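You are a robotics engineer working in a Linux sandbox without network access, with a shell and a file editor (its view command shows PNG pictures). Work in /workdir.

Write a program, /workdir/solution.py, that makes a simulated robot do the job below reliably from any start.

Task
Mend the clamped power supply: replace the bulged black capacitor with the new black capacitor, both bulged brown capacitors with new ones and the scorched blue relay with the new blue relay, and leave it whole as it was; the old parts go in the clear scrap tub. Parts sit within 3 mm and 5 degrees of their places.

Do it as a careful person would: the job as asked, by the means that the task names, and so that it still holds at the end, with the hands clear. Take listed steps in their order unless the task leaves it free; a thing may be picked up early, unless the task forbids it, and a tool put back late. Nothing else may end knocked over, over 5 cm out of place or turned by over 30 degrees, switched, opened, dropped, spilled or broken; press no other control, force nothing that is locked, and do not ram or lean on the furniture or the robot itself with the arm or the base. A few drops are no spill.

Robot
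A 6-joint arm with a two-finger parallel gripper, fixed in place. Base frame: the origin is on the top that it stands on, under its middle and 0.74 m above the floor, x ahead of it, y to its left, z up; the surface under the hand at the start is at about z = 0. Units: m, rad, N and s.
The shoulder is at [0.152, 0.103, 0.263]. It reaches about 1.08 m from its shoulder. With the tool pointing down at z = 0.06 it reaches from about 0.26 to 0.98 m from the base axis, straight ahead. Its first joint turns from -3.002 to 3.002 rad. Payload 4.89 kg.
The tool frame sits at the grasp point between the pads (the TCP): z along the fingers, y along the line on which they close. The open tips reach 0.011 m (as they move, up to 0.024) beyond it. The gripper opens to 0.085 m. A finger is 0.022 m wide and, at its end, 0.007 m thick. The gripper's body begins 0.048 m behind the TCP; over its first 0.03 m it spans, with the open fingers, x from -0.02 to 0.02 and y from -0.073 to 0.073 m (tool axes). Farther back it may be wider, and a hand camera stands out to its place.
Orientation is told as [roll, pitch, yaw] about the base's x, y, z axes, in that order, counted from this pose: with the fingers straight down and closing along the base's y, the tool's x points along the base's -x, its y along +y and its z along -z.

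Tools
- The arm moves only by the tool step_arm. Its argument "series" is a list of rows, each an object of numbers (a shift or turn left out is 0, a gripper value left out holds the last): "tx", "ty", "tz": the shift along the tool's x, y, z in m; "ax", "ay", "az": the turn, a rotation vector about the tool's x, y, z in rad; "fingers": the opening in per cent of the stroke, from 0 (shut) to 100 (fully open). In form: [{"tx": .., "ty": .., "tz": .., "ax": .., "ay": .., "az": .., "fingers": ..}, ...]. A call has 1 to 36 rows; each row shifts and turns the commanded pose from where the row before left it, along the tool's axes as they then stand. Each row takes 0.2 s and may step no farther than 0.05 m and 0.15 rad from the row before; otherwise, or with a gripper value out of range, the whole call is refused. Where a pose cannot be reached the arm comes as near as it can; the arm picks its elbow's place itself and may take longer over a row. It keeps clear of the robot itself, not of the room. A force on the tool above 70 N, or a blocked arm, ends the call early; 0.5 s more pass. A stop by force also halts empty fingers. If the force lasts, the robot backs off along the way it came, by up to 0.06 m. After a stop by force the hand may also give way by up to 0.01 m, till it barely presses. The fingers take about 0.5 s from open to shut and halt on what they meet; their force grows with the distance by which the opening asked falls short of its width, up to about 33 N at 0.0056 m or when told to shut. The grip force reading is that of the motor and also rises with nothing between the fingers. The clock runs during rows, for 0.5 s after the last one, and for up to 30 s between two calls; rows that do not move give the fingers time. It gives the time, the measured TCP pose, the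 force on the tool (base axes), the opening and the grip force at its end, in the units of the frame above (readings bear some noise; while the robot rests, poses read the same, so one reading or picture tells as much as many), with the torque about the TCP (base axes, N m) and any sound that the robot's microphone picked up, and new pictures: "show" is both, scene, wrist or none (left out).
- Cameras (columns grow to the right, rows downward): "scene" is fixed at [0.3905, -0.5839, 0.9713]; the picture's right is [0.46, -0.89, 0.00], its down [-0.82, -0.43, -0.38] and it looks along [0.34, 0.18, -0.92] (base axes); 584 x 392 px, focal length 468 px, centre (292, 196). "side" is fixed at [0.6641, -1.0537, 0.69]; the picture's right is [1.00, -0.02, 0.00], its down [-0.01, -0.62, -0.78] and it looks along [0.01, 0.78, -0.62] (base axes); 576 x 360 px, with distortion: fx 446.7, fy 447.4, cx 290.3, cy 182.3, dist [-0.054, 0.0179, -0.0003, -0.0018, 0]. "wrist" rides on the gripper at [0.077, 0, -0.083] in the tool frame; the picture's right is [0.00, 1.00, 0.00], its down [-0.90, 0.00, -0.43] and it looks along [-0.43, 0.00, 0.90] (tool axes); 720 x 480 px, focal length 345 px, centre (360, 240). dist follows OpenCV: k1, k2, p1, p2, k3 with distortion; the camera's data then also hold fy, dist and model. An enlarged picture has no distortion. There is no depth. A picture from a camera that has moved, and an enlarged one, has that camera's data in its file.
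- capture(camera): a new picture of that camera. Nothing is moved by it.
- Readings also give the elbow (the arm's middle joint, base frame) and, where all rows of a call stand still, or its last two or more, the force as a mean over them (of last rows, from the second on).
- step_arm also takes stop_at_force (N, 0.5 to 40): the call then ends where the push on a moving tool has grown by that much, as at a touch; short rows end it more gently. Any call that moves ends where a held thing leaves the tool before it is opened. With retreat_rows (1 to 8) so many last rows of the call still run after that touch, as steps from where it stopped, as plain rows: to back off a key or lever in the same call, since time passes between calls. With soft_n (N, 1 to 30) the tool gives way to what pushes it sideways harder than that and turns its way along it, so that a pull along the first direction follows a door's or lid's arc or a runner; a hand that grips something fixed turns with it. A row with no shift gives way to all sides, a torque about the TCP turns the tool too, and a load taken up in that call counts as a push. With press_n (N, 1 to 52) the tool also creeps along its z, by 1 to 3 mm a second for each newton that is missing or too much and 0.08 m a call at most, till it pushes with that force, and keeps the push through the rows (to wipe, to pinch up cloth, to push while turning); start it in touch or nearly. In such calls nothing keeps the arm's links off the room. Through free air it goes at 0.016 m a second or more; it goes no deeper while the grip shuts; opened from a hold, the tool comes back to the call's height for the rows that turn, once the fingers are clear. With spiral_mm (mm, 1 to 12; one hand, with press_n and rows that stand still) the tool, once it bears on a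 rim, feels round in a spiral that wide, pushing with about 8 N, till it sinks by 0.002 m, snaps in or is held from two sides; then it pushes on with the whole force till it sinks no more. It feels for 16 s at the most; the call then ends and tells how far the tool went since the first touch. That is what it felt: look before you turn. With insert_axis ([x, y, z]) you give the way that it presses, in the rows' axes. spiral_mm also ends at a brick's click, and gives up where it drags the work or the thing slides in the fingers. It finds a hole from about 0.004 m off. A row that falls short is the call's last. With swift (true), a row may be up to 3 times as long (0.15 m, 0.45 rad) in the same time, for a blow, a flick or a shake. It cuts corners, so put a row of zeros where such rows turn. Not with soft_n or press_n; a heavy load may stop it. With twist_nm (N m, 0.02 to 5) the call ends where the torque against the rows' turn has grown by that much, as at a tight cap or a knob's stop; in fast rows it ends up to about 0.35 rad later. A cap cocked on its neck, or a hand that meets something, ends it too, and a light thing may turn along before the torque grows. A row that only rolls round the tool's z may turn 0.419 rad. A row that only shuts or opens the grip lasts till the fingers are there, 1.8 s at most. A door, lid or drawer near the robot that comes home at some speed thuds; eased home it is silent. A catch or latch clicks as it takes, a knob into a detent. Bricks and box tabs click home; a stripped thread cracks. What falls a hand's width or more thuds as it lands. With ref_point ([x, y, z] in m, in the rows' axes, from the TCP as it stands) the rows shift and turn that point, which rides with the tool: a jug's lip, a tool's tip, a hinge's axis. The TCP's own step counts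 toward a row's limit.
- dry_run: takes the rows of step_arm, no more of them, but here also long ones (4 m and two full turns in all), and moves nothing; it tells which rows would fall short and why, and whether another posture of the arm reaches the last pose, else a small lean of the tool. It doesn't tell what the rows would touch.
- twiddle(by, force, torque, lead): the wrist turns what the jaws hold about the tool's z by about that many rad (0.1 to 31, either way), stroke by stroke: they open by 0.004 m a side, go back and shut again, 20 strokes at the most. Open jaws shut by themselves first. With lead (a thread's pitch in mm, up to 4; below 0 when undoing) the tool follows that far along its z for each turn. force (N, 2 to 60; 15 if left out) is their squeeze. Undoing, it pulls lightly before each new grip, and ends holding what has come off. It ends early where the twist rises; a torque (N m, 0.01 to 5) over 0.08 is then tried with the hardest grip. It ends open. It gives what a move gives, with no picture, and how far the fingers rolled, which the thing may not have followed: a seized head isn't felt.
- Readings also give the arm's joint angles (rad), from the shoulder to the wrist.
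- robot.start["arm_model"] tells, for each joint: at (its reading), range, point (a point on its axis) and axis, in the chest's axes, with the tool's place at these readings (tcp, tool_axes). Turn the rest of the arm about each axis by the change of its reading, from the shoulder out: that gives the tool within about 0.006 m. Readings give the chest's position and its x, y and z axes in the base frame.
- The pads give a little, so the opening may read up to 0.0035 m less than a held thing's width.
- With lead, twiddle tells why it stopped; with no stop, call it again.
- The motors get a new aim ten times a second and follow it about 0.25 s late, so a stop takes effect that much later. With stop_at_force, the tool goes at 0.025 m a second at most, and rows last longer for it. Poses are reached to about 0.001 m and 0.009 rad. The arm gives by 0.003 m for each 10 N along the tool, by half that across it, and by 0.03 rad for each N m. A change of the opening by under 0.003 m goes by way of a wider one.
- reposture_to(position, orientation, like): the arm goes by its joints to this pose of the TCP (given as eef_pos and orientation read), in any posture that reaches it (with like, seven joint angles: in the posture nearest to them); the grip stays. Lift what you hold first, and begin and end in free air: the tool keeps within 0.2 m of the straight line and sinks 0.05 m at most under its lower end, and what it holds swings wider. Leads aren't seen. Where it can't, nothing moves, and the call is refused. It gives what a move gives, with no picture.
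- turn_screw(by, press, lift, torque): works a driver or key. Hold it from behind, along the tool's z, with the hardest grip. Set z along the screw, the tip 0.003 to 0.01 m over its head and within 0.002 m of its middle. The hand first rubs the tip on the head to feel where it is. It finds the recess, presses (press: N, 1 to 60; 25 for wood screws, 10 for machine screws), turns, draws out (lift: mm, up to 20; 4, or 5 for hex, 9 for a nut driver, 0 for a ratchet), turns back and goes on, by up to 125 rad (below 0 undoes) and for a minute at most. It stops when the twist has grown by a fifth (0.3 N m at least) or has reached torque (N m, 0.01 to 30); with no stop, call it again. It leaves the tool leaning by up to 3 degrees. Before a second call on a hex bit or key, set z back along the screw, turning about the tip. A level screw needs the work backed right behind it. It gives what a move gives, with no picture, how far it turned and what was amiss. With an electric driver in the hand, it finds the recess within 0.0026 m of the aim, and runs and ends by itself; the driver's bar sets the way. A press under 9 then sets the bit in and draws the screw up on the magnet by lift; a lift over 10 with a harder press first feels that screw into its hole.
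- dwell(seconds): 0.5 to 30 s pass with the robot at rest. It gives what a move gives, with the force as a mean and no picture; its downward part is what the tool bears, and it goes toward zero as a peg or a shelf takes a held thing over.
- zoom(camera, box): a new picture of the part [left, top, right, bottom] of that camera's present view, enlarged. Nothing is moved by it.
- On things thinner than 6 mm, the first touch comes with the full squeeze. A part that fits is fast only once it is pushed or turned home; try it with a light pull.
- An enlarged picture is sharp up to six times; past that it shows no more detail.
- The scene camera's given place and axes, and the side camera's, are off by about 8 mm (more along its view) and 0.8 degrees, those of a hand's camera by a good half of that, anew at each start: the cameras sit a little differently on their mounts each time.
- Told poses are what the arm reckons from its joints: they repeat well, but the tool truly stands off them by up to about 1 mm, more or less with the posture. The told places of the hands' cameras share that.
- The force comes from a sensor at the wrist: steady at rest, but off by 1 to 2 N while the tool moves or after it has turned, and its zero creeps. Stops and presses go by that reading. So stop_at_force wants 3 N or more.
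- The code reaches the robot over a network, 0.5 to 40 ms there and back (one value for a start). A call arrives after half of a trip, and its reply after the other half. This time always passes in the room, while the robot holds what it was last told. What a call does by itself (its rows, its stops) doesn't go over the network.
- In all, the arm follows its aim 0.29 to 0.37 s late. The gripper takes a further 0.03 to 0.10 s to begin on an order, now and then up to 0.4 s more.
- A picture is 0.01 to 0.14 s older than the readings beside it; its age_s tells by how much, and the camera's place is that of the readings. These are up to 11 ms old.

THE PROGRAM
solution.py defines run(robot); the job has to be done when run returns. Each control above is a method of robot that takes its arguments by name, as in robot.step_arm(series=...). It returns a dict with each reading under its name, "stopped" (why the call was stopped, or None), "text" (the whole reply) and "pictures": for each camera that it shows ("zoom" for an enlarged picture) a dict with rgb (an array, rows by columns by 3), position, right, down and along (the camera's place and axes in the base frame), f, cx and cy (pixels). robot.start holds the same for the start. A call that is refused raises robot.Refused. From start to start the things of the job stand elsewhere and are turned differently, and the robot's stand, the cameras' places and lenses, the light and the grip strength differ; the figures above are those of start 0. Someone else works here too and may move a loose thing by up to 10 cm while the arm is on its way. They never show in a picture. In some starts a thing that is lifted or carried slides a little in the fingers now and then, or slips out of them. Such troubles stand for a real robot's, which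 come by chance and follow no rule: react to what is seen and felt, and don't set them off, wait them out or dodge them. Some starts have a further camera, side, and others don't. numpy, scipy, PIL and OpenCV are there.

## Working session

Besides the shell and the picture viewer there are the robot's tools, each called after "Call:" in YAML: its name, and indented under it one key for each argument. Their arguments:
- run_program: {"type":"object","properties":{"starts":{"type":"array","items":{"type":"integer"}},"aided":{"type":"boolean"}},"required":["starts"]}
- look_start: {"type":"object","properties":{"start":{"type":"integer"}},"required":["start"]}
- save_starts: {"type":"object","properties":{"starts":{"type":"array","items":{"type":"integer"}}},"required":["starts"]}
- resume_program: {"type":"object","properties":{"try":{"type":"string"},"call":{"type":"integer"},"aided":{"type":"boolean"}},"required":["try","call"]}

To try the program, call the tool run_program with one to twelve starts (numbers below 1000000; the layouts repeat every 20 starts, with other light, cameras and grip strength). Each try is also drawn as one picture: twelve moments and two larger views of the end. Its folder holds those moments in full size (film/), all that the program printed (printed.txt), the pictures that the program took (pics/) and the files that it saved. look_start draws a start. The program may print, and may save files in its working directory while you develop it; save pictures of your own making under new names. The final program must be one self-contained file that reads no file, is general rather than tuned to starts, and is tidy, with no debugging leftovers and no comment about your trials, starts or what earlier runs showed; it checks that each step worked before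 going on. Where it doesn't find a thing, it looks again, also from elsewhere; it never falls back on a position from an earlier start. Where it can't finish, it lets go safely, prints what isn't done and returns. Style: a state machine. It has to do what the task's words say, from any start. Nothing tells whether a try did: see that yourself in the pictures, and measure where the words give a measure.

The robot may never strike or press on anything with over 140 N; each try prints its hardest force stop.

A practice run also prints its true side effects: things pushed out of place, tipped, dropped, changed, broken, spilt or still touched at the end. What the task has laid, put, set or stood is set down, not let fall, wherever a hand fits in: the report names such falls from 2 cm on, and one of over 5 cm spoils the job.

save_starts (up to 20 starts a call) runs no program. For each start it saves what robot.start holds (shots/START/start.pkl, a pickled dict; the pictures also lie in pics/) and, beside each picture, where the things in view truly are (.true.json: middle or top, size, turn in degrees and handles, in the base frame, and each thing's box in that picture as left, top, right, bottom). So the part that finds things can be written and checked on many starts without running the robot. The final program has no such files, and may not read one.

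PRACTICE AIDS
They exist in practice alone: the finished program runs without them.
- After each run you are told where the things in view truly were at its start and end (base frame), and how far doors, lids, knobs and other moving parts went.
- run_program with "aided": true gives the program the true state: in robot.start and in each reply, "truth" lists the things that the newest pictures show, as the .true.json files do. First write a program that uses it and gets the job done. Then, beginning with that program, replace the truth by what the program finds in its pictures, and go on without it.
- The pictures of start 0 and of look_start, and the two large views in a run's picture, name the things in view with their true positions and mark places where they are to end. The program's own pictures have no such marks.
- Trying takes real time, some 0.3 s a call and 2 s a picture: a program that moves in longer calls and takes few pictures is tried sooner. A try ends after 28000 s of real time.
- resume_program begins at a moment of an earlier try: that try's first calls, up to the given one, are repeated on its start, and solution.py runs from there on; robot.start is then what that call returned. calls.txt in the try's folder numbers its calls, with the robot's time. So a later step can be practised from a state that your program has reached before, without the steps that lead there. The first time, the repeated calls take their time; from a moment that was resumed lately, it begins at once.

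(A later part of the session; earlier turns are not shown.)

```bash
cd /workdir && cat src/e_sight.py
```

```text
# ---------------------------------------------------------------------------- finding things

def around(points, margin):
    """The corners of a small cube around each point."""
    return (np.reshape(points, (-1, 1, 3)) + margin * grid(*[[-1, 1]] * 3)).reshape(-1, 3)


def turned(pose, degrees):
    return [Pose(pose.p, rot_z(np.radians(a)) @ pose.R) for a in degrees]


def find_flat(shape, pose, views, span, turn):
    """The pose and score of a large thing that stands within `span` and `turn` degrees of `pose`."""
    if not views:
        return pose, 0.0
    while span > 5 * MM or turn > 2:
        step, angle = max(span / 12, 2 * MM), np.clip(turn / 4, 1, 8)
        pose = shape.search(turned(pose, np.arange(-turn, turn + 0.1, angle)), square(span, step), views, 1.2 * step)
        span, turn = 2.4 * step, 2 * angle
    pose = shape.fit(pose, views, [0.01, 0.01, 1e-5, 1e-4, 1e-4, 0.05], [4 * MM, 3 * MM])
    return pose, max(shape.score(pose, [view], 3 * MM) for view in views)


def find_station(view):
    """The pose and score of the station, found by its red mat and blue jaws."""
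    points = cells(Pose(), (-1.2, -1.2, 1.2, 1.2), 8 * MM)
    red = log_colour(sample(view.rgb, view.pixels(points))) @ RED
    seen = view.sees(points)
    if not seen.any():
        return None, 0.0
    density = cv2.GaussianBlur(np.maximum(red - np.median(red[seen]) - 0.15, 0) * seen, (0, 0), 12)
    middle = points[np.unravel_index(density.argmax(), density.shape)]
    found = []
    for yaw in np.radians(np.arange(0, 360, 45)):
        pose = level(*middle, yaw) @ Pose(-np.array([MAT[0] + MAT[1], MAT[2] + MAT[3], 0]) / 2 * MM)
        found.append(find_flat(STATION, pose, [view], 0.17, 24))
    return max(found, key=lambda pair: pair[1])


def read_labels(view, station):
    """The pixels at which the picture shows the board's printed labels, by their number."""
    cell, box, span = 0.2 * MM, np.array([-90, -45, 115, 85]) * MM, 80
    points = cells(station.shifted(BOARD_Z * UP), box, cell)
    plan = sample(view.rgb.mean(2, dtype=np.float32), view.pixels(points)) + 5
    paper = cv2.morphologyEx(plan, cv2.MORPH_CLOSE, np.ones((11, 11)))
    ink = np.maximum(0.8 - plan / paper, 0)
    fault = np.maximum(np.abs(np.log(paper / cv2.blur(paper, (41, 41)))), 1.0 - view.sees(points))
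    places = np.round((LABELS[:, :2] * MM - box[:2]) / cell).astype(int)
    widths = np.round(LABELS[:, 2] * MM / cell / 2).astype(int)
    answers = []
    for (x, y), w in zip(places, widths):
        inside, around = (cv2.boxFilter(ink, -1, (2 * (w + m) + 1, 2 * (12 + m) + 1), normalize=False) for m in (2, 9))
        answer = np.minimum((inside - 3 * (around - inside)) / (w * 50), 0.12)
        answers.append(np.maximum(answer, 0)[y - span:y + span + 1, x - span:x + span + 1])
    agreed = sum(cv2.dilate(answer, np.ones((11, 11))) for answer in answers)
    agreed = cv2.GaussianBlur(agreed, (0, 0), 3)
    shift = np.array(np.unravel_index(agreed.argmax(), agreed.shape)[::-1]) - span
    found = {}
    for i, (place, w) in enumerate(zip(places + shift, widths)):
        place, size = place.astype(float), (2 * int(w) + 13, 35)
        for _ in range(6):
            moments = cv2.moments(cv2.getRectSubPix(ink, size, tuple(place)))
            place += np.array([moments["m10"], moments["m01"]]) / (moments["m00"] + 1e-9) - (np.array(size) - 1) / 2
        if moments["m00"] > 1.5 * w and cv2.getRectSubPix(fault.astype(np.float32), size, tuple(place)).max() < 0.3:
            found[i] = view.pixels(station.out([*(box[:2] + place * cell), BOARD_Z]))
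    return found


def solve_mount(views, sightings, station):
    """The camera's correction and the station's pose that make all sightings of the labels agree."""
    labels = np.c_[LABELS[:, :2] * MM, np.full(len(LABELS), BOARD_Z)]

    def misses(x):
        places, errors = (station @ level(*x[6:])).out(labels), []
        for view, found in zip(views, sightings):
            view.pose = view.told.nudged(x)
            scale = np.linalg.norm(view.pose.p - station.p) / view.f[0] / MM
            errors += [(view.pixels(places[i]) - pixel) * scale for i, pixel in found.items()]
        return np.concatenate(errors)

    x = np.zeros(10)
    for spread in (2.0, 0.1):
        x = least_squares(lambda x: np.r_[misses(x), x], x, x_scale=MM, loss="cauchy", f_scale=spread).x
    return Pose().nudged(x), station @ level(*x[6:]), float(np.percentile(np.abs(misses(x)), 80)) * MM


def odd_places(views, bench):
    """Places on the open bench that look like neither wood nor mat, the oddest first."""
    cell, box = 2 * MM, np.array(WORK_AREA)[[0, 2, 1, 3]] * MM
    points = cells(bench.station.shifted(12 * MM * UP), box, cell)
    total, count = 0.0, 0.0
    for view in views:
        ray = points - view.pose.p
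        ground = points - ray * 12 * MM / ray[..., 2:]
        steep = -ray[..., 2] / np.linalg.norm(ray, axis=-1)
        free = view.sees(points) & (steep > 0.6) & ~shaded(view, bench, box, cell, points.shape[:2])
        colour = log_colour(sample(view.smooth(view.pose.p + 0.3 * UP, MM), view.pixels(points)))
        colour = colour @ np.c_[BRIGHT / 0.45, BLUE / 0.3, RED / 0.25]
        x, y = np.moveaxis(bench.station.into(ground)[..., :2] / MM, -1, 0)
        mat = (MAT[0] < x) & (x < MAT[1]) & (MAT[2] < y) & (y < MAT[3])
        odd = np.minimum(*(strangeness(colour, free & region) for region in (mat, ~mat)))
        weight = free * steep ** 4
        total, count = total + weight * np.minimum(odd, 1.5), count + weight
    odd = cv2.GaussianBlur((total / (count + 0.05)).astype(np.float32), (0, 0), 2.5)
    _, patches, stats, _ = cv2.connectedComponentsWithStats((odd > 0.5).astype(np.uint8))
    small = (patches > 0) & (stats[patches, cv2.CC_STAT_AREA] * cell ** 2 < 0.008)
    peaks = np.argwhere((odd == cv2.dilate(odd, np.ones((11, 11)))) & small)
    return [points[i, j] - 12 * MM * UP for i, j in sorted(peaks, key=lambda ij: -odd[tuple(ij)])]


def shaded(view, bench, box, cell, size):
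    """The cells of a raster just above the bench that the furniture hides from this view."""
    mask, eye = np.zeros(size, np.uint8), bench.station.into(view.pose.p)
    for solid in bench.furniture():
        corners = bench.station.into(solid.corners())
        spread = (eye[2] - 12 * MM) / (eye[2] - np.minimum(corners[:, 2:], 0.065))
        outline = (eye[:2] + (corners[:, :2] - eye[:2]) * spread - box[:2]) / cell
        cv2.fillConvexPoly(mask, cv2.convexHull(np.round(outline).astype(np.int32)), 1)
    return cv2.dilate(mask, np.ones((3, 3))) > 0


def strangeness(colour, region):
    """How far each cell's colour is from the usual colour of the region around it."""
    if region.sum() < 200:
        return np.full(region.shape, 9.0)
    usual = np.median(colour[region], 0)
    weight = (region & (np.linalg.norm((colour - usual) * [0.5, 1, 1], axis=-1) < 0.8)).astype(np.float32)
    local = (cv2.blur(colour * weight[..., None], (45, 45)) + 0.01 * usual) / (cv2.blur(weight, (45, 45))[..., None] + 0.01)
    return np.linalg.norm(colour - local, axis=-1)


def hide_foreground(view, place, solids):
    """Masks the low things nearby that stand between the camera and `place`."""
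    step = MM * unit(view.pose.p - place)
    for solid in solids:
        whole = Solid(solid.pose, solid.half, solid.radius)
        if 0 < whole.distance(place + step) < whole.distance(place) < 0.05 and solid.corners()[:, 2].max() < 0.075:
            view.hide(solid.corners())


def polish(kind, pose, views, slack, axes=np.eye(3)):
    """Draws a part's pose onto the pictures, first by its body and then by its print."""
    first = pose
    pose = kind.body.fit(pose, views, slack, [2.5 * MM, 1.5 * MM, MM], axes)
    if kind.round:
        spins = [rot_z(a) for a in np.radians(np.arange(0, 360, 4))]
        merit = [kind.marks.evidence(pose @ Pose(R=spin), views, 0.8 * MM) for spin in spins]
        spin = Pose(R=spins[int(np.argmax(merit))])
        first, pose = first @ spin, pose @ spin
    return kind.whole.fit(pose, views, slack, [MM, 0.6 * MM, 0.4 * MM, 0.4 * MM], axes, first)


def resting_slack(pose, bench):
    """How far a resting part may be from the height and tilt that were assumed for it."""
    if bench.ground(pose.p[None])[0, 2] > bench.station.p[2] + 5 * MM:
        return [0.01, 0.01, 4 * MM, 0.2, 0.2, 0.3]
    return [0.01, 0.01, 0.3 * MM, 0.01, 0.01, 0.3] if pose.R[2, 2] > 0.9 else [0.01, 0.01, MM, 0.06, 0.06, 0.3]


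def recognise(views, place, span, kinds, bench):
    """The kind and pose of a part that is not yet known and rests near `place`, or None."""
    spots = bench.ground(place + square(span, 2 * MM))
    known = [part.kind.solid(part.pose) for part in bench.parts if part.where in ("socket", "loose", "tub")]
    spots = spots[gaps(known, spots + 12 * MM * UP) > 5 * MM] if known else spots
    best, most = None, 0.0
    for kind in kinds if len(spots) else []:
        for R, headings in kind.attitudes():
            poses = [kind.resting(rot_z(heading) @ R, place) for heading in headings]
            pose = kind.body.search(poses, spots - place, views, 1.5 * MM)
            if kind.body.score(pose, views, 1.5 * MM) < 0.3:
                continue
            pose = polish(kind, pose, views, resting_slack(pose, bench))
            evidence = kind.whole.evidence(pose, views, give=GIVE)
            LOG('hyp', kind.name, R[2].round(1), round(evidence), round(kind.whole.score(pose, views, give=GIVE), 2))
            if evidence > most:
                best, most = (kind, pose), evidence
    return best


def follow(kind, pose, views, span, bench):
    """The pose of a resting part that should be within `span` of `pose`, or None if it is not there."""
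    near = kind.whole.search([pose], square(2 * MM, 0.4 * MM), views, 0.4 * MM)
    near = kind.whole.fit(near, views, [MM, MM, 0.3 * MM, 0.01, 0.01, 0.03], [0.6 * MM, 0.4 * MM])
    middle = Pose(kind.middle(pose), pose.R)
    angles = [0] if kind.round and abs(pose.R[2, 2]) > 0.9 else range(-20, 21, 5)
    poses = [turn @ middle.inv() @ pose for turn in turned(middle, angles)]
    moved = kind.body.search(poses, square(span, 1.5 * MM), views, 1.2 * MM)
    moved = polish(kind, moved, views, resting_slack(moved, bench))
    stayed, went = (kind.whole.score(option, views) for option in (near, moved))
    LOG('follow', kind.name, round(stayed, 2), round(went, 2))
    if went > max(SEEN, stayed + 0.03):
        return moved
    return near if stayed > 0.42 else None


def follow_held(kind, pose, view, axes):
    """The pose of a part in the fingers that should be near `pose`, or None if it cannot be made out."""
    turn = 0.1 if kind.round else 0.01
    loose = [4 * MM, 0.5 * MM, 4 * MM, turn, 0.2, turn]
    firm = polish(kind, pose, [view], [0.3 * MM, 0.5 * MM, 0.1 * MM, 0.01, 0.005, turn], axes)
    middle = Pose(kind.middle(pose), axes)
    poses = [middle @ Pose(R=rot_y(a)) @ middle.inv() @ pose for a in np.radians(np.arange(-30, 31, 5))]
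    slid = kind.body.search(poses, square(12 * MM, 1.5 * MM)[:, [0, 2, 1]] @ axes.T, [view], 1.2 * MM)
    options = [firm] + [polish(kind, start, [view], loose, axes) for start in (pose, slid)]
    scores = [kind.whole.score(option, [view]) for option in options]
    fine = [kind.whole.score(option, [view], 0.12 * MM) for option in options]
    for option, a, b in zip(options, scores, fine):
        LOG('  inhand', (option.p - pose.p) @ axes * 1e3, np.degrees(vec_of(option.R @ pose.R.T) @ axes), round(a, 2), round(b, 2))
    best = int(np.argmax(np.array(fine) * [1.08, 1, 0.98]))
    return options[best] if scores[best] > 0.45 else None


def spoilt(kind, pose, views):
    """Whether the part's top is bulged or scorched; None where no picture shows it."""
    blues = []
    for view in views:
        hurt, sound = pose.out(kind.hurt), pose.out(kind.sound)
        if unit(view.pose.p - pose.p) @ pose.R[:, 2] > 0.55 and view.sees(np.vstack([hurt, sound])).mean() > 0.8:
            blues.append([np.median(log_colour(sample(view.rgb, view.pixels(p))) @ BLUE) for p in (hurt, sound)])
    LOG('spoilt', kind.name, np.round(blues, 2).tolist())
    if not blues:
        return None
    hurt, sound = np.mean(blues, 0)
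    return bool(hurt < min(sound - 0.3, 0.3))


class Eye:
    """The camera on the hand."""

    def __init__(self, robot, arm):
        self.robot, self.arm = robot, arm
        self.lens = View(robot.start["pictures"]["wrist"])
        self.told_mount = arm.pose.inv() @ self.lens.told
        self.correction = Pose()

    @property
    def mount(self):
        return self.told_mount @ self.correction

    def snap(self, points=None):
        """A picture with the fingers masked out, enlarged onto `points` if they are given."""
        if points is None:
            picture = self.robot.capture(camera="wrist")["pictures"]["wrist"]
        else:
            picture = self.robot.zoom(camera="wrist", box=self.frame(points))["pictures"]["zoom"]
        view = View(picture, self.correction)
        self.arm.anchor(view.told.p - self.arm.pose.R @ self.told_mount.p)
        for side in (1, -1):
            for profile in (FINGER[:5], np.vstack([FINGER[[0, 4, 5, 6]], [(-0.02, 0.062), (0.036, 0.07)]])):
                view.hide(self.arm.pose.out(around(finger_points(self.arm.width, side, profile), MM)))
        view.hide(self.arm.pose.out(grid([-24, 24], [-75, 75], [-44, -60]) * MM))
        return view

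    def frame(self, points):
        """A box of the picture's own proportions around these points."""
        self.lens.pose = self.arm.pose @ self.mount
        pixels, size = self.lens.pixels(points), self.lens.size
        low, high = np.clip(pixels.min(0), 0, size), np.clip(pixels.max(0), 0, size)
        steps = np.gcd(*size)
        extent = size // steps * int(np.ceil(steps * np.clip(((high - low) / size).max(), 1 / 6, 1)))
        corner = np.clip(np.round((low + high - extent) / 2), 0, size - extent)
        return [int(v) for v in (*corner, *(corner + extent))]

    def calibrate(self, views, tools, sightings, station):
        """Learns how the camera sits on the hand, and returns the station's exact pose."""
        if sum(len(found) >= 3 for found in sightings) < 4:
            raise Trouble("the board's labels cannot be read")
        correction, station, error = solve_mount(views, sightings, station)
        LOG('calib', correction.p * 1e3, vec_of(correction.R) * 1e3, error * 1e3, [len(f) for f in sightings])
        if error > 0.5 * MM:
            raise Trouble("the pictures of the board do not agree")
        rows = np.vstack([np.c_[tool.R, np.eye(3)] for tool in tools])
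        offsets = np.concatenate([view.told.p - tool.p for view, tool in zip(views, tools)])
        turn = Rotation.from_matrix([tool.R.T @ view.told.R for view, tool in zip(views, tools)]).mean()
        self.told_mount = Pose(np.linalg.lstsq(rows, offsets, rcond=None)[0][:3], turn.as_matrix())
        self.correction = correction
        return station
```

```bash
cd /workdir && cat src/f_states.py
```

```text
# ---------------------------------------------------------------------------- the state machine

# Turn and lean of the hand, and the camera's place in the station frame in millimetres.
CALIBRATION_VIEWS = [(-1.57, -0.6, 10, -10, 210), (0, -0.7, 40, -10, 240), (0, -0.3, -20, -120, 240),
                     (0, 0, -130, 0, 200), (1.57, -0.3, -110, -50, 230), (1.57, 0.1, 130, -110, 220),
                     (2.7, -0.1, 100, -50, 250)]
SURVEY_STOPS = [(-110, -110), (-60, 160), (160, 130), (380, 130), (370, -110), (150, -110)]
SETBACKS = 16


@dataclass
class Job:
    """One place on the board, with the part that is to leave it and the part that has been put in."""
    label: str
    seat: Pose
    old: Part
    new: Part = None


class Mender:
    """Each state is a method that does one step, checks it and returns the next state."""

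    def __init__(self, robot):
        self.robot, self.arm = robot, Arm(robot)
        self.eye = Eye(robot, self.arm)
        self.bench = self.planner = None
        self.jobs, self.job, self.part, self.grasp, self.hold = [], None, None, None, None
        self.setbacks = self.restagings = 0

    def run(self):
        state = self.locate
        while state:
            try:
                LOG('STATE', state.__name__, self.part and self.part.name)
                state = state()
            except (Trouble, self.robot.Refused) as trouble:
                print(f"{state.__name__}: {trouble}")
                self.setbacks += 1
                if state == self.finish:
                    state = None
                else:
                    state = self.recover if self.setbacks <= SETBACKS else self.finish
        self.report()

    # -- states

    def locate(self):
        """Finds the station roughly, in a fixed camera or else with the camera on the hand."""
        self.go(self.arm.pose.at_height(max(self.arm.pose.p[2], 0.33)), width=STROKE)
        for view in self.first_views():
            station, score = find_station(view)
            if score > 0.45:
                self.bench = Bench(station)
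                self.planner = Planner(self.arm, self.bench)
                return self.calibrate
        raise Trouble("the power supply is not in sight")

    def calibrate(self):
        """Learns the board's exact place, and the camera's mount, from the labels on the board."""
        bench = self.bench
        views = self.look(bench.station.out([0.05, 0.0, 0.0]), UP, 0.33)
        station, score = find_flat(STATION, bench.station, views, 0.05, 4)
        if score < 0.35:
            raise Trouble("the power supply is not where it seemed to be")
        bench.station = station
        labels = station.out(np.c_[LABELS[:, :2] * MM, np.full(len(LABELS), BOARD_Z)])
        views, tools, sightings = [], [], []
        for turn, lean, *place in CALIBRATION_VIEWS:
            axes = hand_axes(station.yaw + turn, lean)
            tool = Pose(station.out(np.array(place) * MM) - axes @ self.eye.mount.p, axes)
            if self.planner.clearance(tool, STROKE, bench.solids()) > 15 * MM:
                self.travel(tool, rest=2)
                views.append(self.eye.snap(around(labels, 15 * MM)))
                tools.append(self.arm.told)
                sightings.append(read_labels(views[-1], station))
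        bench.station = self.eye.calibrate(views, tools, sightings, station)
        for label, kind, x, y in SOCKETS:
            seat = bench.seat(kind, x, y)
            self.jobs.append(Job(label, seat, Part(kind, True, "socket", seat)))
            bench.parts += [self.jobs[-1].old, Part(kind, False, "missing", None)]
        return self.survey

    def survey(self):
        """Looks over the whole bench for the tub, the block, the card and the parts that are missing."""
        bench = self.bench
        stops = bench.station.out(np.c_[SURVEY_STOPS, np.zeros(len(SURVEY_STOPS))] * MM)
        stops = stops + self.setbacks * 0.015 * unit(rot_z(2.4 * self.setbacks)[0]) / (1 + self.setbacks / 4)
        views = [view for stop in stops for view in self.look(stop, UP, 0.3, centred=2.0)]
        bench.place_tub(self.find_furniture(TUB, bench.tub, (250, 163), views))
        bench.block = self.find_furniture(BLOCK, bench.block, (250, 18), views)
        card = bench.card or self.find_furniture(CARD, None, (100, 300), views, 0.085)
        bench.card = card if card and bench.station.into(card.p)[1] > 0.22 else None
        places = odd_places(views, bench)
        LOG('places', [np.round(bench.station.into(p)[:2] * 1e3).tolist() for p in places])
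        for part in self.parts("loose"):
            if not places or part.kind.solid(part.pose).distance(np.array(places) + 0.012 * UP).min() > 4 * MM:
                part.where = "missing"
        bench.strangers = []
        for place in places[:14]:
            if gaps(self.known_solids(), place + 0.012 * UP) > 6 * MM:
                if not (self.parts("missing") and self.identify(place, 14 * MM, 0.48)):
                    bench.strangers.append(Solid(Pose(place), [0.015, 0.015, 0.04], 0.015))
        for part in self.parts("missing"):
            part.searches += 1
        return self.comb if any(part.searches in (2, 4) for part in self.parts("missing")) else self.choose

    def comb(self):
        """Looks closely at the board, the tub and the block for a part that is not on the open bench."""
        bench = self.bench
        tiles = [bench.station.out(grid(np.arange(-85, 110, 45), [-10, 38, 86], [0]) * MM)]
        tiles += [frame.out(grid([-45, 0, 45], [-23, 23], [0]) * MM) for frame in (bench.tub, bench.block) if frame]
        tiles += [bench.station.out(grid([-135, 150], [-10, 38, 86], [0]) * MM)]
        last_seen = [part.middle for part in self.parts("missing") if part.pose] or [bench.station.out([0.25, 0, 0])]
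        for tile in sorted(np.vstack(tiles), key=lambda tile: np.linalg.norm(tile - last_seen[0])):
            self.identify(bench.ground(tile[None])[0], 26 * MM, SEEN)
            if not self.parts("missing"):
                return self.choose
        for part in self.parts("missing"):
            if part.old and part.pose and bench.in_tub(part.middle):
                part.where = "tub"
        return self.choose

    def choose(self):
        """Picks the next part to move, in the order of the task."""
        if any(part.searches < 4 for part in self.parts("missing")):
            return self.survey
        for self.job in self.jobs:
            kind = self.job.old.kind
            strays = [part for part in self.parts("loose") if part.old]
            spares = [part for part in self.parts("loose") if not part.old and part.kind is kind]
            if strays:
                self.part = strays[0]
            elif self.job.new or not spares:
                continue
            elif self.job.old.where == "socket":
                self.part = self.job.old
            else:
                self.part = self.part if self.part in spares else min(spares, key=self.awkwardness)
            return self.take
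        return self.inspect

    def take(self):
        """Grips the chosen part, pulls it free and lifts it."""
        part, seated = self.part, self.part.where == "socket"
        direct = self.hover_over(part)
        if not seated:
            self.sight(part, 12 * MM)
            direct = self.hover_over(part)
        self.arm.move(part.pose @ self.grasp.tool, step=5 * MM, rest=1, stop_at_force=7)
        if self.arm.stopped:
            part.where = part.where if seated else "missing"
            raise Trouble(f"the fingers met something beside the {part.name}")
        if not seated:
            self.centre_on(part)
        planned = part.pose @ self.grasp.tool
        self.arm.grip(0.0)
        if not -5 * MM < self.arm.width - self.grasp.width < 2 * MM:
            part.where = "missing"
            raise Trouble(f"the {part.name} is not between the fingers")
        off = planned.into(self.arm.pose.p) * [1, 0, 1]
        self.hold, part.where = self.grasp.tool @ Pose(off), "hand"
        self.go(self.arm.pose.shifted(14 * MM * UP), step=3.5 * MM)
        LOG('lifted', self.arm.width, self.arm.force, self.arm.sounds)
        return self.scrap if part.old else self.insert if direct else self.restage

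    def scrap(self):
        """Sets the old part down on the floor of the tub."""
        part, tried = self.part, []
        for attempt in range(6):
            if self.bench.tub is None:
                self.find_tub()
            pose = self.planner.scrap_place(part, self.hold, self.grasp.width + 2 * SNUG, tried)
            if pose is None:
                raise Trouble("no place in the tub can be reached")
            tool = pose @ self.hold
            self.travel(tool.shifted(0.06 * UP), rest=2)
            if attempt < 2 and not self.tub_stands():
                self.find_tub()
                continue
            early = self.set_down(tool)
            if early < (9 * MM if attempt < 3 else 0.03):
                self.release("tub")
                if not self.tub_stands():
                    part.where = "missing"
                return self.choose
            tried.append(Solid(Pose(part.middle), [3 * MM, 3 * MM, 0.1]))
            self.go(tool.shifted(0.06 * UP))
        raise Trouble("the tub does not take the part")

    def restage(self):
        """Sets the new part down in the open, upright if the hold allows, to take it afresh."""
        part = self.part
        self.restagings += 1
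        pose = self.planner.stage(part, self.hold, self.grasp.open)
        if pose is None:
            raise Trouble(f"no place to set the {part.name} down")
        self.travel((pose @ self.hold).shifted(0.03 * UP), rest=2)
        if self.sight_held():
            pose = part.kind.resting(part.kind.levelled(part.pose.R), self.bench.ground(part.middle[None])[0])
            if self.planner.risk(pose @ self.hold, self.grasp.open, self.bench.solids()) is None:
                pose = self.planner.stage(part, self.hold, self.grasp.open) or pose
                self.travel((pose @ self.hold).shifted(0.03 * UP))
            self.go((pose @ self.hold).shifted(0.02 * UP))
        if self.set_down(pose @ self.hold) > 9 * MM:
            self.bench.strangers.append(part.kind.solid(pose))
            raise Trouble("something lies where the part was to stand")
        self.release("loose")
        part.pose = part.kind.resting(pose.R, self.bench.ground(part.middle[None])[0])
        if self.restagings > 12:
            return self.finish
        return self.choose

    def insert(self):
        """Feels the new part's pins into its socket and presses it home."""
        part, job = self.part, self.job
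        for _ in range(3):
            self.travel((job.seat @ self.hold).shifted(HOVER * UP), rest=2)
            tool = self.sight_socket() @ self.hold
            if tool.R[2, 2] > -0.88 or self.planner.risk(tool, self.grasp.width + 2 * SNUG, self.bench.solids()) is None:
                return self.restage
            if self.press(tool):
                part.pose, job.new = job.seat, part
                self.release("socket", SNUG)
                if "pop" in self.arm.sounds:
                    job.new, part.where = None, "loose"
                    raise Trouble(f"the {part.name} came loose again")
                return self.check
            self.go(self.arm.pose.shifted(HOVER * UP), step=0.012)
        raise Trouble(f"the {part.name} does not go into {job.label}")

    def check(self):
        """Sees that the part just put in sits in its place."""
        self.verify(self.job, [self.eye.snap(around(self.part.kind.hull(self.part.pose), 8 * MM))])
        return self.choose

    def inspect(self):
        """Looks at the whole row of new parts once more."""
        done = [job for job in self.jobs if job.new]
        for job in done:
            for view in self.look(job.new.middle, self.bench.station.R @ [-0.3, -0.5, 1], 0.2, 0.03):
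                self.verify(job, [view])
        return self.finish if all(job.new for job in done) else self.choose

    def recover(self):
        """Gets the hand clear after a setback, and goes on from what is known."""
        if not self.jobs:
            return self.locate
        if self.hold:
            self.go(self.arm.pose.shifted(0.02 * UP))
            return self.scrap if self.part.old and self.setbacks % 3 else self.restage
        if self.grasp and self.arm.width < self.grasp.open:
            self.arm.grip(self.grasp.open)
        self.rise()
        return self.choose if self.bench.tub and self.setbacks % 3 else self.survey

    def finish(self):
        """Sets down what is still held, and takes the hand clear of the work."""
        if self.hold:
            pose = self.planner.stage(self.part, self.hold, self.grasp.open)
            try:
                if pose:
                    self.travel((pose @ self.hold).shifted(0.03 * UP))
            finally:
                if self.hold:
                    self.arm.move(self.arm.pose.at_height(0.01), step=3 * MM, stop_at_force=4)
                    self.release("loose")
        self.rise()
        if self.planner:
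            self.travel(self.planner.home, STROKE)

    def report(self):
        left = [] if self.jobs else ["the power supply was not found, so nothing was replaced"]
        for job in self.jobs:
            if job.old.where != "tub":
                left.append(f"the {job.old.name} of {job.label} is not in the tub")
            if job.new is None:
                left.append(f"{job.label} has no new {job.old.kind.name}")
        print("Not done: " + "; ".join(left) + "." if left else "The power supply is mended.")

    # -- knowledge

    def parts(self, where):
        return [part for part in self.bench.parts if part.where == where]

    def known_solids(self):
        return [part.kind.solid(part.pose) for part in self.parts("socket") + self.parts("loose")] + [self.planner.foot]

    def awkwardness(self, part):
        grasp, direct = self.planner.grasp(part, self.job.seat)
        return (grasp is None) + (not direct) + np.linalg.norm(part.middle - self.job.seat.p)

    # -- looking

    def first_views(self):
        """Pictures that may show the station: from the fixed cameras, then from a sweep of the hand."""
        fixed = [name for name in self.robot.start["pictures"] if name != "wrist"]
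        for bearing in (None, 0.0, -0.7, 0.7, -1.4, 1.4):
            if bearing is not None:
                place = self.arm.kinematics.foot + rot_z(bearing) @ [0.45, 0, 0]
                self.go(Pose(place, hand_axes(bearing)).at_height(0.38), rest=2)
            yield self.eye.snap()
            for name in fixed:
                height, width = self.robot.start["pictures"][name]["rgb"].shape[:2]
                yield View(self.robot.zoom(camera=name, box=[0, 0, width, height])["pictures"]["zoom"])

    def look(self, target, toward, distance, size=None, centred=0.3):
        """Takes the camera to where it sees `target`; the picture is enlarged to `size` around it."""
        width = self.arm.width if self.hold else STROKE
        tool = self.planner.viewpoint(target, toward, distance, self.eye.mount, width, self.load(), centred)
        if tool is None:
            return []
        self.travel(tool, None if self.hold else STROKE, rest=2)
        return [self.snap_past_load(None if size is None else around(target, size))]

    def look_twice(self, target, slant, size):
        """Close views of `target` from two opposite sides."""
        views = self.look(target, UP + slant, 0.2, size) + self.look(target, UP - slant, 0.2, size)
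        for view in views:
            hide_foreground(view, target, self.bench.solids())
        return views

    def snap_past_load(self, points=None):
        view = self.eye.snap(points)
        if self.hold:
            view.hide(around(self.part.kind.hull(self.part.pose), 2 * MM))
        return view

    def find_furniture(self, shape, last, usual, views, span=0.17):
        """The pose of the tub, the block or the card; it is sought widely if it is not where it was."""
        for guess, reach, turn in ((last, 0.012, 4), (self.bench.station @ Pose([*np.array(usual) * MM, 0]), span, 32)):
            if guess:
                pose, score = find_flat(shape, guess, views, reach, turn)
                LOG('furniture', usual, np.round(self.bench.station.into(pose.p) * 1e3), round(np.degrees(pose.yaw - self.bench.station.yaw)), round(score, 2))
                if score > (0.58 if guess is last else 0.38):
                    return pose
        return None

    def find_tub(self):
        bench = self.bench
        views = [view for stop in ([0.2, 0.14, 0], [0.33, 0.12, 0]) for view in self.look(bench.station.out(stop), UP, 0.33)]
        bench.place_tub(self.find_furniture(TUB, bench.tub, (250, 163), views))
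        if bench.tub is None:
            raise Trouble("the tub is not in sight")

    def tub_stands(self):
        """Whether the tub is still where it was last seen."""
        pose, score = find_flat(TUB, self.bench.tub, [self.snap_past_load()], 9 * MM, 3)
        off = np.linalg.norm(pose.p - self.bench.tub.p)
        LOG('tub', round(score, 2), round(off * 1e3, 1))
        return score > 0.4 and off < 5 * MM

    def identify(self, place, span, least):
        """Looks closely at a place, and notes the missing part that rests there, if one does."""
        bench, middle, size = self.bench, place + 0.018 * UP, span + 0.025
        kinds = list(dict.fromkeys(part.kind for part in self.parts("missing")))
        side = rot_z(self.arm.kinematics.bearing(place))[:, 1]
        side = side * np.sign(side @ (self.arm.pose.p - place) + 1e-9)
        views = self.look_twice(middle, 0.35 * side, size)
        found = recognise(views, place, span, kinds, bench) if views else None
        if found and found[1].R[2, 2] < 0.9:
            kind, pose = found
            along = pose.R[:, 2] if abs(pose.R[2, 2]) < 0.9 else np.cross(side, UP)
            views += self.look_twice(kind.middle(pose), 0.9 * along, 0.035)
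            found = recognise(views, bench.ground(kind.middle(pose)[None])[0], 6 * MM, kinds, bench)
        if not found or found[0].whole.score(found[1], views, give=GIVE) < least:
            return False
        return self.note(*found, spoilt(*found, views))

    def note(self, kind, pose, old):
        """Enters a part that has been found as the missing one that it is."""
        matches = [part for part in self.parts("missing") if part.kind is kind]
        part = min(matches, key=lambda part: part.old != old)
        if self.bench.in_tub(kind.middle(pose)) and old not in (None, part.old):
            return False
        part.pose, part.searches = pose, 0
        part.where = "tub" if part.old and self.bench.in_tub(part.middle) else "loose"
        LOG('found', part.name, part.where, part)
        return True

    def sight(self, part, span):
        """Measures a loose part from where the hand is."""
        views = [self.eye.snap(around(part.kind.hull(part.pose), span))]
        hide_foreground(views[0], part.middle, self.bench.solids(without=part))
        pose = follow(part.kind, part.pose, views, span, self.bench)
        if pose is None:
            part.where = "missing"
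            raise Trouble(f"the {part.name} is no longer there")
        part.pose = pose
        LOG('sighted', part)

    def sight_held(self, view=None):
        """Measures how the part sits in the fingers; returns whether it could be seen."""
        part, tool = self.part, self.arm.pose
        view = view or self.eye.snap(around(part.kind.hull(part.pose), 8 * MM))
        pose = follow_held(part.kind, self.arm.pose @ self.hold.inv(), view, self.arm.pose.R)
        if pose:
            part.pose, self.hold = pose, pose.inv() @ self.arm.pose
            LOG('held', part)
        return pose is not None

    def sight_socket(self):
        """Measures the held part and its socket in one picture, and returns the seat as it is seen."""
        kind, seat = self.part.kind, self.job.seat
        socket = seat.shifted(-kind.height * UP)
        view = self.eye.snap(np.vstack([around(kind.hull(self.part.pose), 6 * MM), around(socket.p, 12 * MM)]))
        self.sight_held(view)
        view.hide(around(kind.hull(self.part.pose), MM))
        seen = kind.socket.fit(socket, [view], [MM, MM, 1e-5, 1e-4, 1e-4, 0.002], [MM, 0.6 * MM, 0.4 * MM])
        LOG('socket', socket.into(seen.p) * 1e3, round(kind.socket.score(seen, [view]), 2), kind.socket.evidence(seen, [view]))
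        return seen.shifted(kind.height * UP) if kind.socket.evidence(seen, [view]) > 5 else seat

    def verify(self, job, views):
        """Takes a part for loose again if the pictures show that it does not sit in its place."""
        part, kind = job.new, job.new.kind
        pose = polish(kind, job.seat, views, [3 * MM, 3 * MM, 3 * MM, 0.05, 0.05, 0.2])
        off = np.linalg.norm(kind.hull(pose) - kind.hull(job.seat), axis=1).max()
        LOG('verify', job.label, job.seat.into(pose.p) * 1e3, np.degrees(vec_of(job.seat.R.T @ pose.R)), round(kind.whole.score(pose, views), 2))
        if kind.whole.score(pose, views) < 0.35:
            job.new, part.where = None, "missing"
        elif off > 2.5 * MM:
            job.new, part.where, part.pose = None, "loose", pose

    # -- moving

    def load(self):
        """The outline of what the hand holds, in the tool frame."""
        return self.part.kind.hull(self.hold.inv()) if self.hold else None

    def go(self, *goals, **options):
        """A move that should meet nothing."""
        self.arm.move(*goals, **options)
        self.feel_load()
        if self.arm.stopped:
            raise Trouble(f"the hand was stopped: {self.arm.stopped}")
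        if np.linalg.norm(self.arm.pose.p - goals[-1].p) > 8 * MM:
            raise Trouble("the hand fell short")

    def feel_load(self):
        """Follows the held part, and notices if it has left the fingers."""
        if self.hold:
            self.part.pose = self.arm.pose @ self.hold.inv()
            if self.arm.width < self.grasp.width - 6 * MM or "left the tool" in (self.arm.stopped or ""):
                self.hold, self.part.where = None, "missing"
                raise Trouble(f"the {self.part.name} slipped out")

    def travel(self, goal, width=None, rest=0):
        path = self.planner.route(goal, max(width or 0, self.arm.width), self.bench.solids(), self.load())
        self.go(*path, width=width, rest=rest)

    def rise(self):
        if self.arm.pose.p[2] < 0.11:
            self.arm.move(self.arm.pose.at_height(0.11), step=0.02)

    def hover_over(self, part):
        """Chooses the grasp and goes above it; returns whether the part can go straight into its socket."""
        grasp, direct = self.planner.grasp(part, self.job.seat)
        if grasp is None:
            part.where = "missing" if part.where == "loose" else part.where
            raise Trouble(f"the fingers cannot get at the {part.name}")
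        self.grasp = grasp
        LOG('grasp', round(grasp.width * 1e3), round(grasp.play * 1e3), round(np.degrees(grasp.lean)), direct, grasp.tool.p * 1e3)
        self.travel((part.pose @ grasp.tool).shifted(HOVER * UP), grasp.open, rest=2)
        return direct

    def centre_on(self, part):
        """With the fingers beside the part, makes sure that it is still there and centres on it."""
        before = part.pose
        self.sight(part, 4 * MM)
        shift = part.middle - part.kind.middle(before)
        LOG('centre', shift * 1e3)
        if np.linalg.norm(shift) > 3 * MM:
            raise Trouble(f"the {part.name} has moved")
        tool = (before @ self.grasp.tool).shifted(shift * [1, 1, 0])
        self.grasp.tool = part.pose.inv() @ tool
        if np.linalg.norm(tool.p - self.arm.pose.p) > 0.5 * MM:
            self.go(tool)

    def set_down(self, tool, beyond=9 * MM):
        """Lowers the held part until it touches; returns how far above `tool` that was."""
        self.arm.move(tool.shifted(8 * MM * UP), step=4 * MM, stop_at_force=5)
        self.feel_load()
        if not self.arm.stopped:
            self.arm.move(tool.shifted(-beyond * UP), step=1.2 * MM, stop_at_force=4)
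            self.feel_load()
        LOG('set down', (self.arm.pose.p - tool.p) * 1e3, self.arm.force, bool(self.arm.stopped))
        return self.arm.pose.p[2] - tool.p[2]

    def release(self, where, play=None):
        """Opens the fingers a little, and lifts them off the part."""
        self.part.where, self.hold = where, None
        self.arm.grip(self.grasp.width + 2 * (play or (SNUG if where == "tub" else self.grasp.play)))
        self.go(self.arm.pose.shifted(HOVER * UP), step=0.012, rest=2)

    def press(self, tool):
        """Feels for the holes and presses the part home at the pose `tool`; returns whether it went in."""
        arm = self.arm
        self.go(tool.at_height(arm.pose.p[2]))
        height = self.set_down(tool.shifted(5 * MM * UP), 2 * MM) + 5 * MM
        if height > 10 * MM:
            return False
        clicked = "snap" in arm.sounds
        search = {} if clicked else {"spiral_mm": 3.5}
        arm.send([{"tz": 0.0}] * 3, press_n=15, insert_axis=(-arm.pose.R[2]).tolist(), **search)
        self.feel_load()
        LOG('press', (arm.pose.p - tool.p) * 1e3, arm.force, arm.sounds, bool(arm.stopped))
        home = clicked or "snap" in arm.sounds or arm.pose.p[2] - tool.p[2] < 1.5 * MM and arm.stopped
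        if np.linalg.norm(arm.force) > 5:
            arm.send([{"tz": 0.0}] * 5, soft_n=2)
            LOG('eased', (arm.pose.p - tool.p) * 1e3, arm.force, arm.sounds)
        return home and "pop" not in arm.sounds


def run(robot):
    Mender(robot).run()
```

```bash
cd /workdir && cat t9.py && cat dev.py && cat debug_tail.py && cat lg.sh build.sh && ls runs && nproc
```

```text
from dev import *
K={'black':BLACK_CAP,'brown':BROWN_CAP,'blue':RELAY}
class R0:
    def __init__(s,st): s.start=st
def truth_bench(s):
    T={}
    for f in glob.glob(f'shots/{s}/pics/*.true.json'):
        for t in json.load(open(f))['things']: T[(t['name'],tuple(t.get('centre',t.get('top'))))]=t
    T=list(T.values()); rel=[t for t in T if t['name']=='scorched blue relay'][0]
    S=level(*rel['centre'][:2],0,np.radians(rel['yaw'])); B=Bench(S)
    t=[t for t in T if t['name']=='tub'][0]; B.tub=level(*t['top'][:2],0,np.radians(t['yaw'])); B.block=S@level(.25,.018,0,0); B.card=S@level(.1,.265,0,0)
    B.parts=[Part(k,True,'socket',B.seat(k,x,y)) for _,k,x,y in SOCKETS]
    for t in T:
        if t['name'].startswith('new') and 'block' not in t['name']:
            k=K[t['name'].split()[1]]; R=rot_z(np.radians(t['yaw']))
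            if t['tilt']: R=R@rot_y(-np.pi/2)
            P=k.resting(R,np.r_[t['centre'][:2],0]); 
            if t['tilt']: P=P.shifted(R[:,2]*0.003)
            B.parts.append(Part(k,False,'loose',P))
    return B
if __name__=='__main__':
  for s in [int(a) for a in sys.argv[1:]] or range(20):
    B=truth_bench(s); arm=Arm(R0(pickle.load(open(f'shots/{s}/start.pkl','rb')))); P=Planner(arm,B)
    out=f'{s}: '
    new=sorted([p for p in B.parts if not p.old],key=lambda p:[BLACK_CAP,BROWN_CAP,RELAY].index(p.kind))
    for (n,k,x,y),old,part in zip(SOCKETS,B.parts,new):
        t0=time.time(); seat=B.seat(k,x,y)
        g,_=P.grasp(old,seat); sp=P.scrap_place(old,g.tool,g.width+2*SNUG,[])
        if sp is None: out+=' NOSCRAP'
        else: old.pose=sp; old.where='tub'; out+=f' [{np.round(B.tub.into(old.middle)[:2]*1e3)} {np.degrees(np.arccos(min(1,sp.R[2,2]))):.0f}]'
        for it in range(4):
            g,d=P.grasp(part,seat)
            if g is None: out+=f' {n} NONE'; break
            gap=P.clearance(part.pose@g.tool,g.open,B.solids(part))
            if d and it==0 and g.lean==0 and gap>0.004 and g.width<0.031 and g.tool.R[1,1]>0.99: out+=f' {n} ok'; break
            out+=f' {n} {"D" if d else "R"}(w{g.width*1e3:.0f} lean{np.degrees(g.lean):.0f} yaw{np.degrees(wrap((part.pose@g.tool).yaw-B.station.yaw)):.0f} gap{gap*1e3:.1f})'
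            if d: break
            part.pose=P.stage(part,g.tool,g.open); out+=f'->up{part.pose.R[2,2]:.0f}'
        part.pose=seat; part.where='socket'; out+=f' {time.time()-t0:.0f}s'
    print(out,flush=True)
import pickle, glob, time, sys, json
import numpy as np, cv2
DEBUG={}
VERB=[0]
def LOG(*a):
    if VERB[0]: print(*a)
BOARD_Z=0.030
for f in sorted(glob.glob('/workdir/src/[a-w]_*.py')): exec(compile(open(f).read(),f,'exec'))
def load(run):
    d=pickle.load(open(f'/workdir/runs/{run}/data.pkl','rb'))
    T=d['start']['truth']; rel=[t for t in T if t['name']=='scorched blue relay'][0]
    return d['log'],level(rel['centre'][0],rel['centre'][1],0,np.radians(rel['yaw'])),d['start']
def fmask(v):
    m=np.ones((480,720),np.float32)
    for s in (1,-1):
        cv2.fillPoly(m,[np.array([(360-s*x,y) for x,y in [(112,290),(170,290),(290,410),(370,410),(370,490),(160,490),(110,370)]],np.int32)],0)
    v.mask=m; return v
def save(n,rgb): cv2.imwrite(f'/workdir/pics/{n}.png',np.ascontiguousarray(rgb[...,::-1]) if rgb.ndim==3 else rgb)
np.set_printoptions(suppress=True,linewidth=160,precision=4)
def overlay(v,shape,pose,reach=None,k=1,gain=1.0):
    im=cv2.resize(np.clip(v.rgb*gain,0,255).astype(np.uint8),None,fx=k,fy=k,interpolation=cv2.INTER_CUBIC)
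    P,A,c,w=shape.trace(pose,v)
    for q,s in zip(v.pixels(P),v.sees(P)): cv2.circle(im,tuple(int(x) for x in np.clip((q+0.5)*k-0.5,-9,9999)*16),16,(0,255,0) if s else (255,0,0),-1,cv2.LINE_AA,4)
    return im
def tile(ims,cols,w=None):
    if w: ims=[cv2.resize(i,(w,w*2//3),interpolation=cv2.INTER_AREA) for i in ims]
    ims=list(ims)
    while len(ims)%cols: ims.append(ims[0]*0)
    return np.vstack([np.hstack(ims[i:i+cols]) for i in range(0,len(ims),cols)])
KINDS={k.name:k for k in (BLACK_CAP,BROWN_CAP,RELAY)}
class Run:
    def __init__(s,name):
        s.d=pickle.load(open(f'/workdir/runs/{name}/data.pkl','rb')); s.calls=s.d['calls']
    def view(s,i):
        p=dict(list(s.calls[i][2]['pictures'].values())[0]); p['rgb']=cv2.imdecode(p['rgb'],1); return View(p,s.un(s.d['corr']))
    def un(s,a):
        if isinstance(a,tuple) and a:
            if a[0]=='V':
                v=s.view(a[1]); v.pose=Pose(a[2],a[3]); v.mask=cv2.imdecode(a[4],0).astype(np.float32); return v
            if a[0]=='P': return Pose(a[1],a[2])
            if a[0]=='K': return KINDS[a[1]]
            if a[0]=='S': return globals()[a[1]]
            if a[0]=='B':
                st,tub,bl,card=s.un(a[1]); b=Bench(st); b.tub,b.block,b.card=tub,bl,card
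                b.parts=[Part(KINDS[k],o,w,s.un(p)) for k,o,w,p in a[2]]; return b
        if isinstance(a,list): return [s.un(x) for x in a]
        return a
    def recs(s,name,call=None):
        for n,c,a,r in s.d['rec']:
            if n==name and (call is None or c==call): yield c,s.un(a),s.un(r)


import pickle as _pk, time as _time, traceback as _tb, builtins as _bi
np.set_printoptions(suppress=True, precision=2, linewidth=200)
_D = dict(lines=[], calls=[], truth={}, m=None, t=0, npic=0, all=[])
def _fmt(a):
    if isinstance(a, Part):
        m = _D['m']; S = m.bench.station
        out = f"{np.round(S.into(a.middle)*1e3,1)} ax{np.round(a.pose.R[:,2]@S.R,3).tolist()} yaw{np.degrees(wrap(a.pose.yaw-S.yaw)):.1f}"
        c = a.pose.out(-a.kind.length/2*UP)
        T = [t for t in _D['all'] if 'centre' in t and a.kind.name in t['name']]
        if T:
            t = min(T, key=lambda t: np.linalg.norm(t['centre']-c))
            out += f" TRUE {t['name'][:4]} d{np.round((c-t['centre'])*1e3,1)} dyaw{np.degrees(wrap(a.pose.yaw-np.radians(t['yaw']))):.1f} tilt{t['tilt']}"
        return out
    return str(a)
def LOG(*a):
    _D['lines'].append(f"[{_D['t']:.0f}s c{len(_D['calls'])} p{_D['npic']}] " + ' '.join(map(_fmt, a)))
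def print(*a):
    LOG('PRINT', *a); _bi.print(f"[{_D['t']:.0f}s]", *a)
class _Spy:
    def __init__(s, robot): s.r = robot; s.start = robot.start; s.Refused = robot.Refused
    def __getattr__(s, name):
        def call(**k):
            o = getattr(s.r, name)(**k)
            rec = dict(o); rec['pictures'] = {c: {**p, 'rgb': cv2.imencode('.png', np.ascontiguousarray(p['rgb']))[1]} for c, p in (o.get('pictures') or {}).items()}
            _D['npic'] += len(rec['pictures']); _D['t'] = o.get('time_s', _D['t'])
            if o.get('truth'): _D['all'] = o['truth']
            _D['calls'].append((name, k, rec))
            if 'heard' in o['text']: LOG('heard', [l for l in o['text'].split('\n') if 'heard' in l])
            if o.get('stopped') and 'as much as was asked' not in o['stopped']: LOG('stopped', o['stopped'][:150])
            return o
        return call
_rec = []
def _wrap(name):
    f = globals()[name]
    def g(*a, **k):
        r = f(*a, **k)
        _rec.append((name, len(_D['calls']), _pack(a), _pack(r)))
        return r
    globals()[name] = g
def _pack(a):
    if isinstance(a, View): return ('V', a.index, a.pose.p, a.pose.R, cv2.imencode('.png', a.mask.astype(np.uint8))[1])
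    if isinstance(a, Pose): return ('P', a.p, a.R)
    if isinstance(a, Kind): return ('K', a.name)
    if isinstance(a, Shape): return ('S', [k for k, v in globals().items() if v is a][0])
    if isinstance(a, Bench): return ('B', _pack([a.station, a.tub, a.block, a.card]), [(p.kind.name, p.old, p.where, _pack(p.pose)) for p in a.parts])
    if isinstance(a, (list, tuple)): return [_pack(x) for x in a]
    return a
_init = View.__init__
def _vinit(self, *a, **k):
    _init(self, *a, **k); self.index = len(_D['calls']) - 1
View.__init__ = _vinit
for _n in ('recognise', 'follow', 'follow_held', 'odd_places', 'find_flat', 'solve_mount'): _wrap(_n)
def run(robot):
    t0 = _time.time()
    m = _D['m'] = Mender(_Spy(robot))
    try:
        m.run()
    except Exception:
        print(_tb.format_exc()[-900:])
    _bi.print('robot s', _D['t'], 'calls', len(_D['calls']), 'pics', _D['npic'], 'cpu', round(_time.process_time()), 'real', round(_time.time() - t0))
    open('log.txt', 'w').write('\n'.join(_D['lines']) + '\n')
    _pk.dump(dict(calls=_D['calls'], rec=_rec, start=dict(robot.start), corr=_pack(m.eye.correction), mount=_pack(m.eye.mount), bench=m.bench and _pack(m.bench)), open('data.pkl', 'wb'))
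#!/bin/bash
# lg.sh NNN [pattern to keep]
f=/workdir/runs/$1/log.txt
if [ -n "$2" ]; then grep -E "$2" $f | cut -c1-${3:-190}; else grep -vE ' hyp |inhand|spoilt|STATE c(hoose|heck)|follow |heard|furniture|sighted|lifted' $f | cut -c1-170; fi
#!/bin/bash
# build.sh debug|final
cd /workdir
if [ "$1" = final ]; then cat src/*.py | grep -v '^ *LOG(' > solution.py; else cat src/*.py debug_tail.py $2 > solution.py; fi
python -c "import ast;ast.parse(open('solution.py').read())"; wc -l solution.py
002_start0
003_start0
004_start20
005_start10
005_start14
005_start3
005_start7
006_start3
007_start39
008_start0
009_start0
010_start3
010_start39
011_start10
011_start14
011_start3
011_start7
2
```

```bash
cd /workdir && (time python t9.py 0 1 2 3 4 5 6 7 8 9) > /tmp/a.txt 2>&1 & cd /workdir && (time python t9.py 10 11 12 13 14 15 16 17 18 19) > /tmp/b.txt 2>&1; wait; cat /tmp/a.txt /tmp/b.txt
```

```text
0:  [[42.  3.] 0] C1 ok 0s [[18. 33.] 0] C7 ok 0s [[ 24. -27.] 0] C8 D(w22 lean0 yaw164 gap8.3) 0s [[-6. -3.] 0] RL1 ok 0s
1:  [[42.  3.] 0] C1 ok 0s [[18. 33.] 0] C7 R(w22 lean0 yaw-70 gap5.2)->up1 C7 D(w22 lean0 yaw0 gap13.2) 1s [[ 24. -27.] 0] C8 ok 0s [[-6. -3.] 0] RL1 ok 0s
2:  [[42.  3.] 0] C1 ok 0s [[18. 33.] 0] C7 ok 0s [[ 24. -27.] 0] C8 ok 0s [[-6. -3.] 0] RL1 ok 0s
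3:  [[42.  3.] 0] C1 R(w30 lean-15 yaw-35 gap1.7)->up0 C1 R(w30 lean45 yaw0 gap4.1)->up1 C1 D(w30 lean0 yaw0 gap13.6) 7s [[18. 33.] 0] C7 D(w22 lean0 yaw171 gap13.2) 0s [[ 24. -27.] 0] C8 ok 0s [[-6. -3.] 0] RL1 ok 0s
4:  [[42.  3.] 0] C1 D(w30 lean0 yaw-22 gap5.5) 0s [[18. 33.] 0] C7 ok 0s [[ 24. -27.] 0] C8 D(w22 lean0 yaw-89 gap4.7) 0s [[-6. -3.] 0] RL1 ok 0s
5:  [[42.  3.] 0] C1 D(w30 lean0 yaw-84 gap8.4) 0s [[18. 33.] 0] C7 ok 0s [[ 24. -27.] 0] C8 ok 0s [[-6. -3.] 0] RL1 D(w30 lean0 yaw89 gap12.6) 0s
6:  [[42.  3.] 0] C1 ok 0s [[18. 33.] 0] C7 ok 0s [[ 24. -27.] 0] C8 R(w22 lean45 yaw105 gap4.1)->up1 C8 D(w22 lean0 yaw0 gap13.2) 7s [[-6. -3.] 0] RL1 ok 0s
7:  [[42.  3.] 0] C1 NONE 1s [[18. 33.] 0] C7 D(w22 lean15 yaw135 gap2.4) 1s [[ 24. -27.] 0] C8 D(w22 lean15 yaw73 gap6.1) 0s [[-6. -3.] 0] RL1 ok 0s
8:  [[12. -3.] 0] C1 ok 0s [[-6. 33.] 0] C7 R(w22 lean-35 yaw159 gap7.6)->up1 C7 D(w22 lean0 yaw0 gap13.2) 1s [[ -6. -33.] 0] C8 ok 0s [[-36.   9.] 0] RL1 ok 0s
9:  [[42.  3.] 0] C1 ok 0s [[18. 33.] 0] C7 ok 0s [[ 24. -27.] 0] C8 D(w22 lean15 yaw51 gap10.7) 0s [[-6. -3.] 0] RL1 ok 0s

real	0m22.289s
user	0m21.765s
sys	0m0.106s
10:  [[12. -3.] 0] C1 ok 0s [[-6. 33.] 0] C7 R(w22 lean35 yaw28 gap8.5)->up1 C7 D(w22 lean0 yaw0 gap13.2) 1s [[ -6. -33.] 0] C8 R(w22 lean-25 yaw61 gap1.5)->up0 C8 R(w22 lean45 yaw0 gap4.1)->up1 C8 D(w22 lean0 yaw0 gap13.2) 8s [[-36.   9.] 0] RL1 ok 0s
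11:  [[42.  3.] 0] C1 D(w30 lean15 yaw-19 gap11.0) 0s [[18. 33.] 0] C7 ok 0s [[ 24. -27.] 0] C8 ok 0s [[-6. -3.] 0] RL1 D(w16 lean15 yaw9 gap9.4) 0s
12:  [[12. -3.] 0] C1 ok 0s [[-6. 33.] 0] C7 ok 0s [[ -6. -33.] 0] C8 ok 0s [[-36.   9.] 0] RL1 D(w16 lean0 yaw-137 gap2.0) 0s
13:  [[12. -3.] 0] C1 R(w30 lean-45 yaw-157 gap2.3)->up1 C1 D(w30 lean0 yaw0 gap13.6) 1s [[-6. 27.] 0] C7 ok 0s [[-36.   9.] 0] C8 R(w22 lean-15 yaw-133 gap8.8)->up1 C8 D(w22 lean0 yaw0 gap13.2) 1s [[-30. -27.] 0] RL1 ok 0s
14:  [[42.  3.] 0] C1 R(w41 lean0 yaw85 gap2.6)->up0 C1 R(w30 lean-35 yaw90 gap7.4)->up1 C1 D(w30 lean0 yaw-30 gap13.6) 10s [[6. 9.] 0] C7 ok 0s [[ 24. -27.] 0] C8 ok 0s [[-30.  15.] 0] RL1 ok 0s
15:  [[12. -3.] 0] C1 R(w30 lean0 yaw100 gap2.0)->up0 C1 R(w30 lean45 yaw0 gap4.1)->up1 C1 D(w30 lean0 yaw0 gap13.6) 7s [[-6. 33.] 0] C7 ok 0s [[ -6. -33.] 0] C8 D(w22 lean15 yaw32 gap18.7) 1s [[-36.   9.] 0] RL1 ok 0s
16:  [[42.  3.] 0] C1 ok 0s [[18. 33.] 0] C7 ok 0s [[ 24. -27.] 0] C8 ok 0s [[-6. -3.] 0] RL1 ok 0s
17:  [[42.  3.] 0] C1 ok 0s [[18. 33.] 0] C7 R(w22 lean25 yaw47 gap9.4)->up1 C7 D(w22 lean0 yaw0 gap13.2) 1s [[ 24. -27.] 0] C8 ok 0s [[-6. -3.] 0] RL1 ok 0s
18:  [[42.  3.] 0] C1 R(w30 lean25 yaw-170 gap2.0)->up1 C1 D(w30 lean0 yaw-60 gap13.6) 3s [[18. 33.] 0] C7 ok 0s [[ 24. -27.] 0] C8 ok 0s [[-6. -3.] 0] RL1 ok 0s
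19:  [[42.  3.] 0] C1 ok 0s [[18. 33.] 0] C7 ok 0s [[ 24. -27.] 0] C8 ok 0s [[-6. -3.] 0] RL1 ok 0s

real	0m36.253s
user	0m35.646s
sys	0m0.110s
```

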